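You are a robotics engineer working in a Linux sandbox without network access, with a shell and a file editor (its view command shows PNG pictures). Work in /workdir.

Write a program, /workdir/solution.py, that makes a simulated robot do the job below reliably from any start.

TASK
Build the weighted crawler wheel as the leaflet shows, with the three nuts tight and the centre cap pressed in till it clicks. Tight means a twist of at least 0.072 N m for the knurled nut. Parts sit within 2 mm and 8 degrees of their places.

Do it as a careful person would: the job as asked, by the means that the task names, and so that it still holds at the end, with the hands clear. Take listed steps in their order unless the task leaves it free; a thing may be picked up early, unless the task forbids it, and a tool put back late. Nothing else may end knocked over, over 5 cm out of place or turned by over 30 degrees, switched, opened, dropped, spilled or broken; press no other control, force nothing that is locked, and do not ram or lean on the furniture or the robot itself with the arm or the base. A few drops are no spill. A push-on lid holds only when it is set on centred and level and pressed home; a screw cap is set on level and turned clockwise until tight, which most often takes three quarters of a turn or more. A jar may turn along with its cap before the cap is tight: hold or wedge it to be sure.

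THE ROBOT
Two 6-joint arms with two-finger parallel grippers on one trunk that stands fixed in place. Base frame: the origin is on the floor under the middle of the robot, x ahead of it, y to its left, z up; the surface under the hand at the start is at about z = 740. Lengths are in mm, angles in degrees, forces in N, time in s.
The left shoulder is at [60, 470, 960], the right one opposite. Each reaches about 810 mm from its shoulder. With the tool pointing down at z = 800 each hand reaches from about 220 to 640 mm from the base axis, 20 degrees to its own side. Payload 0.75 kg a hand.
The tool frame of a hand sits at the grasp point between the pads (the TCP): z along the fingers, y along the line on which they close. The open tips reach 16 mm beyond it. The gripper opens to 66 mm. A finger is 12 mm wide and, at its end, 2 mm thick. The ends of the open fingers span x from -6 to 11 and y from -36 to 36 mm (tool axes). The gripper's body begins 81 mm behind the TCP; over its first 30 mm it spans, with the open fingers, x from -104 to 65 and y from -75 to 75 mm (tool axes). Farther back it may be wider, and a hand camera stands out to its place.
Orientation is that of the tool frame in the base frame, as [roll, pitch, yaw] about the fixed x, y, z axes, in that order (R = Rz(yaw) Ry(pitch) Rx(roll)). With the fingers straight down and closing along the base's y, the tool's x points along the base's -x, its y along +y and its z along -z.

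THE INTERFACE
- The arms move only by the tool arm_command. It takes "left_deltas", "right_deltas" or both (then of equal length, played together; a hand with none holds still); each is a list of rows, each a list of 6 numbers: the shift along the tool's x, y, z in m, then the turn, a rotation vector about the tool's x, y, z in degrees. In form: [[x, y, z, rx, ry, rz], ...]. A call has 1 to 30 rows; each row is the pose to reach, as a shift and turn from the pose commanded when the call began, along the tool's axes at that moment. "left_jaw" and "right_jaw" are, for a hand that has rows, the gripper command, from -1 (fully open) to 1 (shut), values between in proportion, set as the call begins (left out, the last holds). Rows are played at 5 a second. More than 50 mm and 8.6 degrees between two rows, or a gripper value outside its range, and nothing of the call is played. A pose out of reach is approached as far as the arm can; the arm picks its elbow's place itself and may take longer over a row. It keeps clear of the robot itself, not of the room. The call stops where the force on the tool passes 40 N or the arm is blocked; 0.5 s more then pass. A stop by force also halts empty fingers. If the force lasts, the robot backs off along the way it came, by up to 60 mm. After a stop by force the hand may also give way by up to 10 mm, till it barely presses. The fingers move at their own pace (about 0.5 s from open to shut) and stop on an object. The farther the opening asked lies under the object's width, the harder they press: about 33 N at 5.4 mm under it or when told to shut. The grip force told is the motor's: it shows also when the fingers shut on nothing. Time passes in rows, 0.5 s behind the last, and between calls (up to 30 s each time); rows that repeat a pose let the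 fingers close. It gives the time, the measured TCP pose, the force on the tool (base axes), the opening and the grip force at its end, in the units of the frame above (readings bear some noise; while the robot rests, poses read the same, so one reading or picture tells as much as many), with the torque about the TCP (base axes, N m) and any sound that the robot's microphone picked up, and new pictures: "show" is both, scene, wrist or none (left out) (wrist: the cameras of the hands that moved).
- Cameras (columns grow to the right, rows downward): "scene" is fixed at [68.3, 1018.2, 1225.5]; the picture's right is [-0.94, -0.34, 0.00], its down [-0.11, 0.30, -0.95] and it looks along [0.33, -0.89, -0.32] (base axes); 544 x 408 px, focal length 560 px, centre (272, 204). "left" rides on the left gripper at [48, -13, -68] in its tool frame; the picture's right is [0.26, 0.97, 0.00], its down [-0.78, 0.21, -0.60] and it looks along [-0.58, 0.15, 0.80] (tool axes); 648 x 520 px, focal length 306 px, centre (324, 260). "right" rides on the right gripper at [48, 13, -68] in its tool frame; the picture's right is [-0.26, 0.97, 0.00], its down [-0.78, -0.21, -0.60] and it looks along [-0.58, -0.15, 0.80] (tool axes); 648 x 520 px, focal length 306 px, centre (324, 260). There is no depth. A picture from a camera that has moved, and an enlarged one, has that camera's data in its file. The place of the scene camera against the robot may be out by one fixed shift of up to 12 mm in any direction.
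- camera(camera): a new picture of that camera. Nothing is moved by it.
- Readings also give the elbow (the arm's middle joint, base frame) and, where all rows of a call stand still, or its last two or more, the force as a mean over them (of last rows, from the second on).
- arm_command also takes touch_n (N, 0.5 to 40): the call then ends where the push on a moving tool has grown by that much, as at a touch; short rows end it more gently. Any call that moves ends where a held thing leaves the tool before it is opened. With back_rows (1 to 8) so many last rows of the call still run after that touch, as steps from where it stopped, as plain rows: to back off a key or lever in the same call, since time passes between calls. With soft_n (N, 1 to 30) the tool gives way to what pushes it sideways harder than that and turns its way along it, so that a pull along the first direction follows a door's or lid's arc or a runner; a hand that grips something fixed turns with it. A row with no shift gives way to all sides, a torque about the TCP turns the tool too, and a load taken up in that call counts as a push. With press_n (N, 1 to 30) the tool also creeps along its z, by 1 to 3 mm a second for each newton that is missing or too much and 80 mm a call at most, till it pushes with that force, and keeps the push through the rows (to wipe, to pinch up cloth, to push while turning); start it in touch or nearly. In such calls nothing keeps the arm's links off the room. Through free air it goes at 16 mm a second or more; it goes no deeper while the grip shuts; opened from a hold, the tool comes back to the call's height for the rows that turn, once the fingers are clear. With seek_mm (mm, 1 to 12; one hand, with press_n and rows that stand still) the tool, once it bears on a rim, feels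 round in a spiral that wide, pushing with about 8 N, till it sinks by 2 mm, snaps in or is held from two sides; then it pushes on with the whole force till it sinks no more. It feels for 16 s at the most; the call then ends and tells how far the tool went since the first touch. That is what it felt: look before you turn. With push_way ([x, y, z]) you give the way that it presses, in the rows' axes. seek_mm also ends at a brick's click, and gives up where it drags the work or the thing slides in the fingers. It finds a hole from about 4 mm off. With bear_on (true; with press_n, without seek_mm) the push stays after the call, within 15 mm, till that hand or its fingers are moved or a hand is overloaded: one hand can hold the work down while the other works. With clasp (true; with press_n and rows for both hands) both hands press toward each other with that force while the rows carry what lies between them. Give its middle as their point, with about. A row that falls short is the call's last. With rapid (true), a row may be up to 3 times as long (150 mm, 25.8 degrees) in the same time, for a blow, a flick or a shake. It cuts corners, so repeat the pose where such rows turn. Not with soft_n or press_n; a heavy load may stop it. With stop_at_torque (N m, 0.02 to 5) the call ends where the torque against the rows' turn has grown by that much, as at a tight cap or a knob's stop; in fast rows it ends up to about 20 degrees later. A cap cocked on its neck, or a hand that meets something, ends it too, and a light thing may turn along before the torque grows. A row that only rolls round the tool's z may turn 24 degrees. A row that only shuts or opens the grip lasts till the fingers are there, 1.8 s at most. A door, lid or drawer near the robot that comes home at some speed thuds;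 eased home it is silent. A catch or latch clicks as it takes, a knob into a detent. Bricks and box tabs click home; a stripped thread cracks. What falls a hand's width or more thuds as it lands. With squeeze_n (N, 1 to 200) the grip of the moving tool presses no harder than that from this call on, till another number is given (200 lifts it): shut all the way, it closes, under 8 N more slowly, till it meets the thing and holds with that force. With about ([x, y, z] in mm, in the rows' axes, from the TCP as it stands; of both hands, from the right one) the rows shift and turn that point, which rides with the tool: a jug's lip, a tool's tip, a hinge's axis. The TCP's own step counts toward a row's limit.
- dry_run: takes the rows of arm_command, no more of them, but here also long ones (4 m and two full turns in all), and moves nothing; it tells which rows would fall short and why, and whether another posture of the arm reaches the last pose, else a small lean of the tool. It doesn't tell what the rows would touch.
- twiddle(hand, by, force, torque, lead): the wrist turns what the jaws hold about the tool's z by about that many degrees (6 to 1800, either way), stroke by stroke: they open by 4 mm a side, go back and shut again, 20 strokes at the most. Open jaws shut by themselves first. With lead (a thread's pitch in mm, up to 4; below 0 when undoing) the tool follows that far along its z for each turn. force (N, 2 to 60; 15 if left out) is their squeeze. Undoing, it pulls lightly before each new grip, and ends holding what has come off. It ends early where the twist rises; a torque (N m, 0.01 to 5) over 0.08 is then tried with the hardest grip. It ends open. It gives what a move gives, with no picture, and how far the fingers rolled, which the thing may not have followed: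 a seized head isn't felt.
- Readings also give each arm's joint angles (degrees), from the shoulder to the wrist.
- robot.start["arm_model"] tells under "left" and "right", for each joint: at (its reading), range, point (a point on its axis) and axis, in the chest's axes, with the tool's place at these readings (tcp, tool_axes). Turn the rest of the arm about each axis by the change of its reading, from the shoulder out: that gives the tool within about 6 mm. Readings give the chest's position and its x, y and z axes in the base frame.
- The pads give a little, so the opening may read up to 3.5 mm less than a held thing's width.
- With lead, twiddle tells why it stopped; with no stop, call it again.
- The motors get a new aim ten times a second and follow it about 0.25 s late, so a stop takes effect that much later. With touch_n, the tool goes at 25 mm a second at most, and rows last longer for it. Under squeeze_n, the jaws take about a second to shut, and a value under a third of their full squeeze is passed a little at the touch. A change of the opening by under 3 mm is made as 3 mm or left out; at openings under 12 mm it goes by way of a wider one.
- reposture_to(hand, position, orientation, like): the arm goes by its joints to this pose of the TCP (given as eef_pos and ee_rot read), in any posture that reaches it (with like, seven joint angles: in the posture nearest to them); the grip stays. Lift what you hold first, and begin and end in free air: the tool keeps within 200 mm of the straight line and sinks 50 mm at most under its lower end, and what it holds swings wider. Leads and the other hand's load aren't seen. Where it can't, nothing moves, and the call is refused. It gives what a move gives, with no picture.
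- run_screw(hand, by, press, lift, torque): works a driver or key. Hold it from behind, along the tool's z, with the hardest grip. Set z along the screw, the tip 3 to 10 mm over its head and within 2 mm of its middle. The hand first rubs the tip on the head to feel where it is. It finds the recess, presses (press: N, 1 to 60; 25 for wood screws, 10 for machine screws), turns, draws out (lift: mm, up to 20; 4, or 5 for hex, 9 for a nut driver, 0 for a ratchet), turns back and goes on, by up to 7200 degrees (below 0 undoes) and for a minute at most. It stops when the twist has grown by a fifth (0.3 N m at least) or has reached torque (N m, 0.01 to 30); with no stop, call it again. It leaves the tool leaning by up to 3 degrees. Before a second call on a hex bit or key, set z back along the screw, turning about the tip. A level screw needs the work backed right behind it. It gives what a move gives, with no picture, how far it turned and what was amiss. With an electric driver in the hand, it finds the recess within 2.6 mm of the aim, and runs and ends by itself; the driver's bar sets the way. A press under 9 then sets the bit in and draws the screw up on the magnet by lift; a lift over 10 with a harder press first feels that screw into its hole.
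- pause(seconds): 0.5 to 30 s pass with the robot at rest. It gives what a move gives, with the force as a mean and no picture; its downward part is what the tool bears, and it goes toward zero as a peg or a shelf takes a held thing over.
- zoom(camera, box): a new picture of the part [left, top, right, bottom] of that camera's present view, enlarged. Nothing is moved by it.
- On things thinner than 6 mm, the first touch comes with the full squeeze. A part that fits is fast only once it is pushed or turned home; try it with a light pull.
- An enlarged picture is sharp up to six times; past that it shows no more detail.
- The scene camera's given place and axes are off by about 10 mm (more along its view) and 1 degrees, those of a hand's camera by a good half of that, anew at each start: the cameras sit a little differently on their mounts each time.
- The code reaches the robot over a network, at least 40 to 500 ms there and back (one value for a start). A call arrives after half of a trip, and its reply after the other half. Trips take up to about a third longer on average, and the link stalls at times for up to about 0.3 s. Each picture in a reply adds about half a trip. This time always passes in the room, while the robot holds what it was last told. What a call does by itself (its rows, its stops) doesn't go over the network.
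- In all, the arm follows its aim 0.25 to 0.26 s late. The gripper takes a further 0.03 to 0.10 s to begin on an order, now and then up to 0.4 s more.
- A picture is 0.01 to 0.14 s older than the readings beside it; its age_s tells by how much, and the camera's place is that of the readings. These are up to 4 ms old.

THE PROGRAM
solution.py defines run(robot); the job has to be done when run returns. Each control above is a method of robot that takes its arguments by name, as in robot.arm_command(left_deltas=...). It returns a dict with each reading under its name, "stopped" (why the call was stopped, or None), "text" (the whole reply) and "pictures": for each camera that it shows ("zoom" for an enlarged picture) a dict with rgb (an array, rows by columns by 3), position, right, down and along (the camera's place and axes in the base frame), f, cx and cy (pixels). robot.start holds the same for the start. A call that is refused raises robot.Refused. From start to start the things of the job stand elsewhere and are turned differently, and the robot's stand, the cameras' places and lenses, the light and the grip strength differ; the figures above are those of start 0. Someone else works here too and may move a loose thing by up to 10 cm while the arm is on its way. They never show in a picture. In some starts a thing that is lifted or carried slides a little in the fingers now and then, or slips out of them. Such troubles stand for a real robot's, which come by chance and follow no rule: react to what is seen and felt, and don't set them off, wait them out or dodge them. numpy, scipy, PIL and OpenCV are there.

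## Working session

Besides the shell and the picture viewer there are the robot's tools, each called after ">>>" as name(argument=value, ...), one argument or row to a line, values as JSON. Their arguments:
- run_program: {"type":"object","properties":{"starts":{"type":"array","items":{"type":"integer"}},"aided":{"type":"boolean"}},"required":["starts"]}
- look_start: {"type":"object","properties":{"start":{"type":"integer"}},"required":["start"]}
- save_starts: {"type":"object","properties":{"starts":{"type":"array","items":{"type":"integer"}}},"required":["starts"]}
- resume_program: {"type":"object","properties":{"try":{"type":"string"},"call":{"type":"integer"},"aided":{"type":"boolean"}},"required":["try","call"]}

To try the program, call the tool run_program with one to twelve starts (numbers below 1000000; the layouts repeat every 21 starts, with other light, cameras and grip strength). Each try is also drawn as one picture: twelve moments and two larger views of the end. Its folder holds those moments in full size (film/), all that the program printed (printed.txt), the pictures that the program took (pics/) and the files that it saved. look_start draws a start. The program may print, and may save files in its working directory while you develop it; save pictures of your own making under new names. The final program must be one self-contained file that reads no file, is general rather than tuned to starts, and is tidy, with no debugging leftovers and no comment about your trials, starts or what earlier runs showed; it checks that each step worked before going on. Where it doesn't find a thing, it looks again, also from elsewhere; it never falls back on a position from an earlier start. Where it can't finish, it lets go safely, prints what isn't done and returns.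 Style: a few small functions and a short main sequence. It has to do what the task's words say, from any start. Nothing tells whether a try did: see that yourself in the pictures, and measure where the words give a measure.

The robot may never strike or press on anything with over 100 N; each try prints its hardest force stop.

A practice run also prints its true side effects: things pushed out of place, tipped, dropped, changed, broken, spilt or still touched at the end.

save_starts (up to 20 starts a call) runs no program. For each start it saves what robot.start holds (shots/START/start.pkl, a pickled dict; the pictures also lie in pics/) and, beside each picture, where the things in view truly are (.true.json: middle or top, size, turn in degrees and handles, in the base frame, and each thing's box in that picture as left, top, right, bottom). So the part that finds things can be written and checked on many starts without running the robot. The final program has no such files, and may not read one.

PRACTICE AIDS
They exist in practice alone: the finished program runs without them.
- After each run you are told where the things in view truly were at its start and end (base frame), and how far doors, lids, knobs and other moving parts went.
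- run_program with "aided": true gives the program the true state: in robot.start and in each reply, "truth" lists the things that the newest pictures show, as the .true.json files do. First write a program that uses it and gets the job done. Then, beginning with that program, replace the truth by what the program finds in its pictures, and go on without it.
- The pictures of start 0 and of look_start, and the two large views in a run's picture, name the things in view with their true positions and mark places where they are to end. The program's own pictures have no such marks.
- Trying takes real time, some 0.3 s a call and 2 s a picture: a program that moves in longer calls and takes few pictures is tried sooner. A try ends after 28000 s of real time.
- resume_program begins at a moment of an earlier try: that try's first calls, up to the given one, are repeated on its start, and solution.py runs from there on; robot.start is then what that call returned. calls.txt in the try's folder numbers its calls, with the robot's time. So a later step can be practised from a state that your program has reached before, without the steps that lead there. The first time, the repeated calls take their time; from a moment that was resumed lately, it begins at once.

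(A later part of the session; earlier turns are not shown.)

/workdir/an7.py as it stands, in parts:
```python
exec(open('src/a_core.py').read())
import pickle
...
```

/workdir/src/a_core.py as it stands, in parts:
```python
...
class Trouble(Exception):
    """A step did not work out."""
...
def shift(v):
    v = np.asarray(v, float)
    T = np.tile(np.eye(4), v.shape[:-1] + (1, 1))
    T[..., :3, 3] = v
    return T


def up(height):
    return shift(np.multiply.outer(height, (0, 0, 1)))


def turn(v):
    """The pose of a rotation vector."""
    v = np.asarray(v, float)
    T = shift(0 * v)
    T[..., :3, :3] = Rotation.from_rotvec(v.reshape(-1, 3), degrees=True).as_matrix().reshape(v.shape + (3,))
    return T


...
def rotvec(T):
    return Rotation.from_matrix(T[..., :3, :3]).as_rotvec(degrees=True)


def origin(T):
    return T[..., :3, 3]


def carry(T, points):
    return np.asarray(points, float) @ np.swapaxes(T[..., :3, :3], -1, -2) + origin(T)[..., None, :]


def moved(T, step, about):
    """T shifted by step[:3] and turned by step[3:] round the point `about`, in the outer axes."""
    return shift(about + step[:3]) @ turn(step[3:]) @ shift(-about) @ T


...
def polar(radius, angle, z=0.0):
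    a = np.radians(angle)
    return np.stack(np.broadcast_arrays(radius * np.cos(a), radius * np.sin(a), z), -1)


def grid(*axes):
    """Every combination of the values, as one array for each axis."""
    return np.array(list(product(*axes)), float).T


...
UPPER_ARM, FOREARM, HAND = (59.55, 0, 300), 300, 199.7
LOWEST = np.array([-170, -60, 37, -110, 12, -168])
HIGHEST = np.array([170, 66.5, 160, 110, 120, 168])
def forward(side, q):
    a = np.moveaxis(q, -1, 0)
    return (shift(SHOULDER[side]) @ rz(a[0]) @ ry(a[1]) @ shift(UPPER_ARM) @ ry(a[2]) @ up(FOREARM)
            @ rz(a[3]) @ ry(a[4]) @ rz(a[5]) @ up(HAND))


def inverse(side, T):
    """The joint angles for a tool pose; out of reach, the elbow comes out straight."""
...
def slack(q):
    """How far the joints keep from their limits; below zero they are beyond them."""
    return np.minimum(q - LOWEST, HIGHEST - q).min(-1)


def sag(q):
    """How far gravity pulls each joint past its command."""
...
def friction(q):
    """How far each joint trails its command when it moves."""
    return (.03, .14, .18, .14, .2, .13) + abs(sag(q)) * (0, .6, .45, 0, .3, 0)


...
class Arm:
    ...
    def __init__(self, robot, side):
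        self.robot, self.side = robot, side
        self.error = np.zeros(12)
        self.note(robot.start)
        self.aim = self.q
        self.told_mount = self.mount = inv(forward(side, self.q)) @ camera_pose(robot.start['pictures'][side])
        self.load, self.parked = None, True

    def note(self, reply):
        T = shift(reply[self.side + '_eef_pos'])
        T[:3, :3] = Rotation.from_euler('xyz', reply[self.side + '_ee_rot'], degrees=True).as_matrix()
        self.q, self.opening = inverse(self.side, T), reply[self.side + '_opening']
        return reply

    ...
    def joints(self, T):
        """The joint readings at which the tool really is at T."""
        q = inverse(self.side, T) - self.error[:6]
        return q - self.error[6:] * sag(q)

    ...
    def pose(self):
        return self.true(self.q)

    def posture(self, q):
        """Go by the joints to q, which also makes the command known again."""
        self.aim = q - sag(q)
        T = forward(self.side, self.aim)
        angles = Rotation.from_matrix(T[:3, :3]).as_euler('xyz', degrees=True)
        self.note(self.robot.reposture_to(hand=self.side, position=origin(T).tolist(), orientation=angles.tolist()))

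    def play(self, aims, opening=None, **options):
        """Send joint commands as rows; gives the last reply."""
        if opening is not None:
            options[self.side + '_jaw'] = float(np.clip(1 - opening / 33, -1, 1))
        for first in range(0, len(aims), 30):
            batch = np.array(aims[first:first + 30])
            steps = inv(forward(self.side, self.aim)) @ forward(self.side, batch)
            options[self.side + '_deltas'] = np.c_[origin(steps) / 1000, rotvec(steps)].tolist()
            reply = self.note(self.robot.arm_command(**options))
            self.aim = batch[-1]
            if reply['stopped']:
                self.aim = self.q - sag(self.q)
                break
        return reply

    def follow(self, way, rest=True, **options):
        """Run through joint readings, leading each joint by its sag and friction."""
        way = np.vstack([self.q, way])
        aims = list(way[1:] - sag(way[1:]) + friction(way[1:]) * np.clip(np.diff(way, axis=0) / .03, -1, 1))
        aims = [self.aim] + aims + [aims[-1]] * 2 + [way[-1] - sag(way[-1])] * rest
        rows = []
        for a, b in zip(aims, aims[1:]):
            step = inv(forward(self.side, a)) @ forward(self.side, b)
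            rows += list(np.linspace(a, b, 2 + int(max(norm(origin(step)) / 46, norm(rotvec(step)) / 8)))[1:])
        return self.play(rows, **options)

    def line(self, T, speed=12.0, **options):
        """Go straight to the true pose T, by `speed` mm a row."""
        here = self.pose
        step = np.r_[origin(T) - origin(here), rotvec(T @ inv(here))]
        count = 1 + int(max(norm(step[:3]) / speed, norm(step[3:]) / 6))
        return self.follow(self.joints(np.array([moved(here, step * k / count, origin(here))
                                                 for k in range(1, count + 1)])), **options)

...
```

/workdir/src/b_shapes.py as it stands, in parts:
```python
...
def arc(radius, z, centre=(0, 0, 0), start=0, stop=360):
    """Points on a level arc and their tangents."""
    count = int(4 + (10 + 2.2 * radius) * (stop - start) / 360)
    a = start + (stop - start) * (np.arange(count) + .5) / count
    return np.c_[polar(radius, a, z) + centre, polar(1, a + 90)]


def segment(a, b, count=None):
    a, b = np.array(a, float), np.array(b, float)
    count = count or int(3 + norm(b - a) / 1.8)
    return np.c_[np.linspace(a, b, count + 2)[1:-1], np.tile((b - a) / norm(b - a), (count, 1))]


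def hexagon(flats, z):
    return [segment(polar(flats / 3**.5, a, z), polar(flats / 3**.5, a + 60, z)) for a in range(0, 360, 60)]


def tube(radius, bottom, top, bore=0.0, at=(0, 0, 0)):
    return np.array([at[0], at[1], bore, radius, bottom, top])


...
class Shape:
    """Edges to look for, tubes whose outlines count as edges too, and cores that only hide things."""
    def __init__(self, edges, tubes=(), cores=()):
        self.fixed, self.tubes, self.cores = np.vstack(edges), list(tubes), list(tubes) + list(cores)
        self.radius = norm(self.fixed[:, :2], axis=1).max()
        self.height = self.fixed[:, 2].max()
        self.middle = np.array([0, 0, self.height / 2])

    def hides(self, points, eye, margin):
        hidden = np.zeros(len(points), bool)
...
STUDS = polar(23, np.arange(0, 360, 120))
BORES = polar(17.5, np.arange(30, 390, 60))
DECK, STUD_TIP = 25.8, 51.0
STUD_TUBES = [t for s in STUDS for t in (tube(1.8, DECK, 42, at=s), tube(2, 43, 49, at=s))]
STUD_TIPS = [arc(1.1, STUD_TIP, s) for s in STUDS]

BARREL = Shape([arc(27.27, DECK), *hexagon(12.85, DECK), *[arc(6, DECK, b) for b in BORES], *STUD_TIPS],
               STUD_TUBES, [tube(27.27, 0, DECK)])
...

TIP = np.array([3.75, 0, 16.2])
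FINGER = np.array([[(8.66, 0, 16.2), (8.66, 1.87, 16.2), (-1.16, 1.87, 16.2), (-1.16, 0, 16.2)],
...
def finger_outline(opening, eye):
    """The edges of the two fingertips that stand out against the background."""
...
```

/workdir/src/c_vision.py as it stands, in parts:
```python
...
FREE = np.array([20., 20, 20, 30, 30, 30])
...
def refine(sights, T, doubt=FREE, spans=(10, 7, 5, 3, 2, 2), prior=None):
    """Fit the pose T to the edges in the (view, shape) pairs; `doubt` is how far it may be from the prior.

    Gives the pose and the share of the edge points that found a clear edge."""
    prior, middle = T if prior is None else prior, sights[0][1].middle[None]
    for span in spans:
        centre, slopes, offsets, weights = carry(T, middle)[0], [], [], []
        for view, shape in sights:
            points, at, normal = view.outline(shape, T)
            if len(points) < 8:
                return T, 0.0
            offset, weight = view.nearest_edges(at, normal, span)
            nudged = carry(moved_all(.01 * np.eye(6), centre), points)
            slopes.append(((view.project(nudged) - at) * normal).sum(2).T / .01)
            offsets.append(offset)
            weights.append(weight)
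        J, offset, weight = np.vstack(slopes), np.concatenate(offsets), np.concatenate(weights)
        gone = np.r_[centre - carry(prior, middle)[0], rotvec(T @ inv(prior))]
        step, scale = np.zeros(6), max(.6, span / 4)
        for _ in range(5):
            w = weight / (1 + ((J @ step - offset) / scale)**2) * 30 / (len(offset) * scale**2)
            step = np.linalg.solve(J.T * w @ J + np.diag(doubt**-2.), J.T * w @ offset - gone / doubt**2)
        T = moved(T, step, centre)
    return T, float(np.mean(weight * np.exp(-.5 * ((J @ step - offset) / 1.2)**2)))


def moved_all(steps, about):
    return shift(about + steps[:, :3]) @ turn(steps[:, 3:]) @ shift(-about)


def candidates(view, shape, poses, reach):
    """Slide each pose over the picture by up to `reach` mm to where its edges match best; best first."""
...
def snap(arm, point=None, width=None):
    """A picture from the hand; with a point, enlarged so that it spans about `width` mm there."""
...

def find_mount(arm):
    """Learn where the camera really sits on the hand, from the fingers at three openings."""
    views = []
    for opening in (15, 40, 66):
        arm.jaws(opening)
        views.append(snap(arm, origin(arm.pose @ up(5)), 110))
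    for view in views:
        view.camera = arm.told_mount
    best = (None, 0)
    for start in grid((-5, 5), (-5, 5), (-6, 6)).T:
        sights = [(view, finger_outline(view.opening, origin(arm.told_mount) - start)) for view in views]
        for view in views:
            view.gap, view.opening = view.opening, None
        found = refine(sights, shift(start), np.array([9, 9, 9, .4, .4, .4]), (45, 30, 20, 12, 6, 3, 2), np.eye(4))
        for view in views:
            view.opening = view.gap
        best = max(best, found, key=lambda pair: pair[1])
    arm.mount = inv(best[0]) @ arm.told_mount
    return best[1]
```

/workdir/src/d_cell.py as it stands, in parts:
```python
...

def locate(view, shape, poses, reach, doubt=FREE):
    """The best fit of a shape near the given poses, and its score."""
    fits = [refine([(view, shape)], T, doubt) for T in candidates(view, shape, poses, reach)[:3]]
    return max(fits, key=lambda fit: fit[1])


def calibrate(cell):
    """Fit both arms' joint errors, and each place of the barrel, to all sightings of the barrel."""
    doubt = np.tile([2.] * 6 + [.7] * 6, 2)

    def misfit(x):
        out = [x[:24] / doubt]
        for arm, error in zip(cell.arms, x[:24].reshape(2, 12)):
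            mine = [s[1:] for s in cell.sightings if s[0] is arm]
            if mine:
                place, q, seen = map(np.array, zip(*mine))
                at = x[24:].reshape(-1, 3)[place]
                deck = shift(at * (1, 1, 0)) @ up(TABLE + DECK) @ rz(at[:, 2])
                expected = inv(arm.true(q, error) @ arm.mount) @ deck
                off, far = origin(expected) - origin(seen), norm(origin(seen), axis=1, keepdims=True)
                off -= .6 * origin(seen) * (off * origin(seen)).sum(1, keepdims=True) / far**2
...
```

```bash
cd /workdir && cp -r src src_old && python - <<'EOF'
import re
s=open('src/a_core.py').read()
s=s.replace('''def moved(T, step, about):
    """T shifted by step[:3] and turned by step[3:] round the point `about`, in the outer axes."""
    return shift(about + step[:3]) @ turn(step[3:]) @ shift(-about) @ T
''','''def nudge(step, about):
    """A shift by step[:3] and a turn by step[3:] round the point `about`."""
    return shift(about + step[..., :3]) @ turn(step[..., 3:]) @ shift(-about)
''')
s=s.replace('''    """How far the joints keep from their limits; below zero they are beyond them."""
    return np.minimum(q - LOWEST, HIGHEST - q).min(-1)
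''','''    """How far the joints keep from their limits, and the wrist from the robot's body; bad below zero."""
    upper, fore = np.radians(q[..., 1]), np.radians(q[..., 1] + q[..., 2])
    out = UPPER_ARM[0] * np.cos(upper) + UPPER_ARM[2] * np.sin(upper) + FOREARM * np.sin(fore)
    return np.minimum(np.minimum(q - LOWEST, HIGHEST - q).min(-1), (out - 250) / 4)
''')
i=s.index('    def posture(self, q):')
s=s[:i]+'''    def posture(self, q):
        """Go by the joints to q, which also makes the command known again."""
        self.aim = q - sag(q)
        T = forward(self.side, self.aim)
        angles = Rotation.from_matrix(T[:3, :3]).as_euler('xyz', degrees=True)
        self.note(self.robot.reposture_to(hand=self.side, position=origin(T).tolist(), orientation=angles.tolist()))
        self.unsure = False

    def play(self, aims, opening=None, **options):
        """Send joint commands as rows; gives the last reply."""
        if opening is not None:
            options[self.side + '_jaw'] = float(np.clip(1 - opening / 33, -1, 1))
        for first in range(0, len(aims), 30):
            batch = np.array(aims[first:first + 30])
            steps = inv(forward(self.side, self.aim)) @ forward(self.side, batch)
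            options[self.side + '_deltas'] = np.c_[origin(steps) / 1000, rotvec(steps)].tolist()
            reply = self.note(self.robot.arm_command(**options))
            self.aim = batch[-1]
            if reply['stopped'] or 'out of reach' in reply['text']:
                self.resume()
                raise Trouble(f"the {self.side} arm was stopped ({reply['stopped'] or 'out of reach'})")
        return reply

    def resume(self):
        """Go on from the readings after a move whose last command is not known."""
        self.aim, self.unsure = self.q - sag(self.q), True

    def between(self, a, b):
        """Rows from one joint command to another, none of them too long."""
        step = inv(forward(self.side, a)) @ forward(self.side, b)
        if norm(origin(step)) < 46 and norm(rotvec(step)) < 7.5:
            return [b]
        return self.between(a, (a + b) / 2) + self.between((a + b) / 2, b)

    def follow(self, way, rest=True, **options):
        """Run through joint readings, leading each joint by its sag and friction; `rest` drops the lead at the end."""
        way = np.vstack([self.q, way])
        aims = list(way[1:] - sag(way[1:]) + friction(way[1:]) * np.clip(np.diff(way, axis=0) / .03, -1, 1))
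        aims = [self.aim] + aims + [aims[-1]] * 2 + [way[-1] - sag(way[-1])] * rest
        return self.play([row for a, b in zip(aims, aims[1:]) for row in self.between(a, b)], **options)

    def line(self, *poses, speed=12.0, **options):
        """Go straight from one true pose to the next, by `speed` mm a row."""
        way = [self.pose]
        for T in poses:
            here = way[-1]
            step = np.r_[origin(T) - origin(here), rotvec(T @ inv(here))]
            count = 1 + int(max(norm(step[:3]) / speed, norm(step[3:]) / 6))
            way += list(nudge(np.linspace(0, step, count + 1)[1:], origin(here)) @ here)
        return self.follow(self.joints(np.array(way[1:])), **options)

    def jaws(self, opening, rows=3, **options):
        return self.play([self.aim] * rows, opening, **options)

    def press(self, force, rows, **options):
        """Creep straight down until the hand pushes with that force; gives the reply."""
        before = self.pose
        reply = self.play([self.aim] * rows, press_n=force, push_way=(-before[2, :3]).tolist(), **options)
        self.aim = inverse(self.side, up(self.pose[2, 3] - before[2, 3]) @ forward(self.side, self.aim))
        self.unsure = True
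        return reply
'''
s=s.replace("self.load, self.parked = None, True","self.load, self.parked, self.unsure = None, True, True")
open('src/a_core.py','w').write(s)

s=open('src/c_vision.py').read()
s=s.replace("carry(moved_all(.01 * np.eye(6), centre), points)","carry(nudge(.01 * np.eye(6), centre), points)").replace("T = moved(T, step, centre)","T = nudge(step, centre) @ T")
s=s.replace('''def moved_all(steps, about):
    return shift(about + steps[:, :3]) @ turn(steps[:, 3:]) @ shift(-about)


''','')
i=s.index('def find_mount')
s=s[:i]+'''def locate(view, shape, poses, reach, doubt=FREE):
    """The best fit of a shape near the given poses, and its score."""
    fits = [refine([(view, shape)], T, doubt) for T in candidates(view, shape, poses, reach)[:4]]
    return max(fits, key=lambda fit: fit[1])


def find_mount(arm):
    """Learn where the camera really sits on the hand, from the fingers at three openings."""
    views, fits = {}, []
    for opening in (15, 40, 66):
        arm.jaws(opening)
        views[arm.opening] = view = snap(arm, origin(arm.pose @ up(5)), 110)
        view.camera, view.opening = arm.told_mount, None
    for start in grid((-5, 5), (-5, 5), (-6, 6)).T:
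        sights = [(view, finger_outline(opening, origin(arm.told_mount) - start)) for opening, view in views.items()]
        fits.append(refine(sights, shift(start), np.array([9, 9, 9, .4, .4, .4]), (45, 30, 20, 12, 6, 3, 2), np.eye(4)))
    fingers, score = max(fits, key=lambda fit: fit[1])
    arm.mount = inv(fingers) @ arm.told_mount
    return score
'''
open('src/c_vision.py','w').write(s)

s=open('src/b_shapes.py').read()
s=s.replace('''        self.middle = np.array([0, 0, self.height / 2])
''','''        self.middle = np.array([0, 0, self.height / 2])
        self.skin = self.fixed[::3, :3]
''')
i=s.index('BARREL = Shape'); j=s.index('TIP = np.array([3.75')
s=s[:i]+'''BARREL = Shape([arc(27.27, DECK), arc(31.7, 0)[::9], *hexagon(12.85, DECK), *[arc(6, DECK, b) for b in BORES], *STUD_TIPS],
               STUD_TUBES, [tube(27.27, 0, DECK)])
HUB = Shape([*hexagon(12, .4), *hexagon(12, 25.4), *hexagon(11.5, 0), *hexagon(11.5, 25.8), arc(2.15, 0), arc(2.15, 25.8),
             *[segment(polar(6.93, a, 0), polar(6.93, a, 25.8), 10) for a in range(0, 360, 60)]],
            [], [tube(6.05, .4, 25.4), tube(5.8, 0, 25.8)])
SLUG = Shape([arc(5.5, .8), arc(5.5, 30.2), arc(4.7, 31), arc(4.7, 0)], [tube(5.5, .8, 30.2)], [tube(4.7, 0, 31)])
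WINDOWS = [edge for a in range(0, 360, 60) for edge in (
    arc(19, 14, start=a + 9, stop=a + 51), segment(polar(9, a + 19.5, 14), polar(19, a + 9, 14)),
    segment(polar(9, a + 40.5, 14), polar(19, a + 51, 14)))]
FACE = Shape([arc(27.3, 14), arc(27.3, 0), arc(4.9, 14), *[arc(2.5, 14, s) for s in STUDS], *WINDOWS], [tube(27.3, 0, 14)])
TYRE = Shape([arc(28.4, 38), arc(28.4, 1.5), arc(60.8, 32.7), arc(60.2, 4.6)], [],
             [tube(60.2, 4.6, 32.7, 28.7), tube(50, 1.5, 38, 28.4)])
RING = Shape([*[arc(r, z) for r in (30.9, 18.7) for z in (0, 5.8)], *[arc(2.55, 5.8, s) for s in STUDS]],
             [tube(30.9, 0, 5.8, 18.7)])
NUT = Shape([arc(5.9, 2), arc(5.9, 11), arc(5.3, 0), arc(3, 0), arc(2.2, 11)], [tube(6.5, 2, 11)], [tube(5.3, 0, 2)])
CAP = Shape([arc(7.9, 6), arc(7.9, 20), arc(5.95, 22), arc(4.45, .9), arc(3.5, 0), arc(4.45, 6)],
            [tube(7.9, 6, 20), tube(4.45, .9, 6)], [tube(5.95, 20, 22), tube(3.5, 0, .9)])


def on_studs(shape, height):
    """A part at a height on the barrel, with the studs that stand out of it."""
    top = shape.fixed[shape.fixed[:, 2] == shape.height] + (0, 0, height, 0, 0, 0)
    return Shape([top, *STUD_TIPS], STUD_TUBES, [core + (0, 0, 0, 0, height, height) for core in shape.cores])


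FACED, RINGED = on_studs(FACE, DECK), on_studs(RING, DECK + FACE.height)

'''+s[j:]
s=s.replace("arc(31.7, 0)[::9], ","")
s=s.replace("self.skin = self.fixed[::3, :3]","self.skin = np.vstack([arc(r, z, (x, y, 0))[::3, :3] for x, y, _, r, *ends in self.cores for z in ends] or [0])")
open('src/b_shapes.py','w').write(s)
EOF
grep -n "skin" src/b_shapes.py | head
```

```text
44:        self.skin = np.vstack([arc(r, z, (x, y, 0))[::3, :3] for x, y, _, r, *ends in self.cores for z in ends] or [0])
141:def hand_skin(opening):
```

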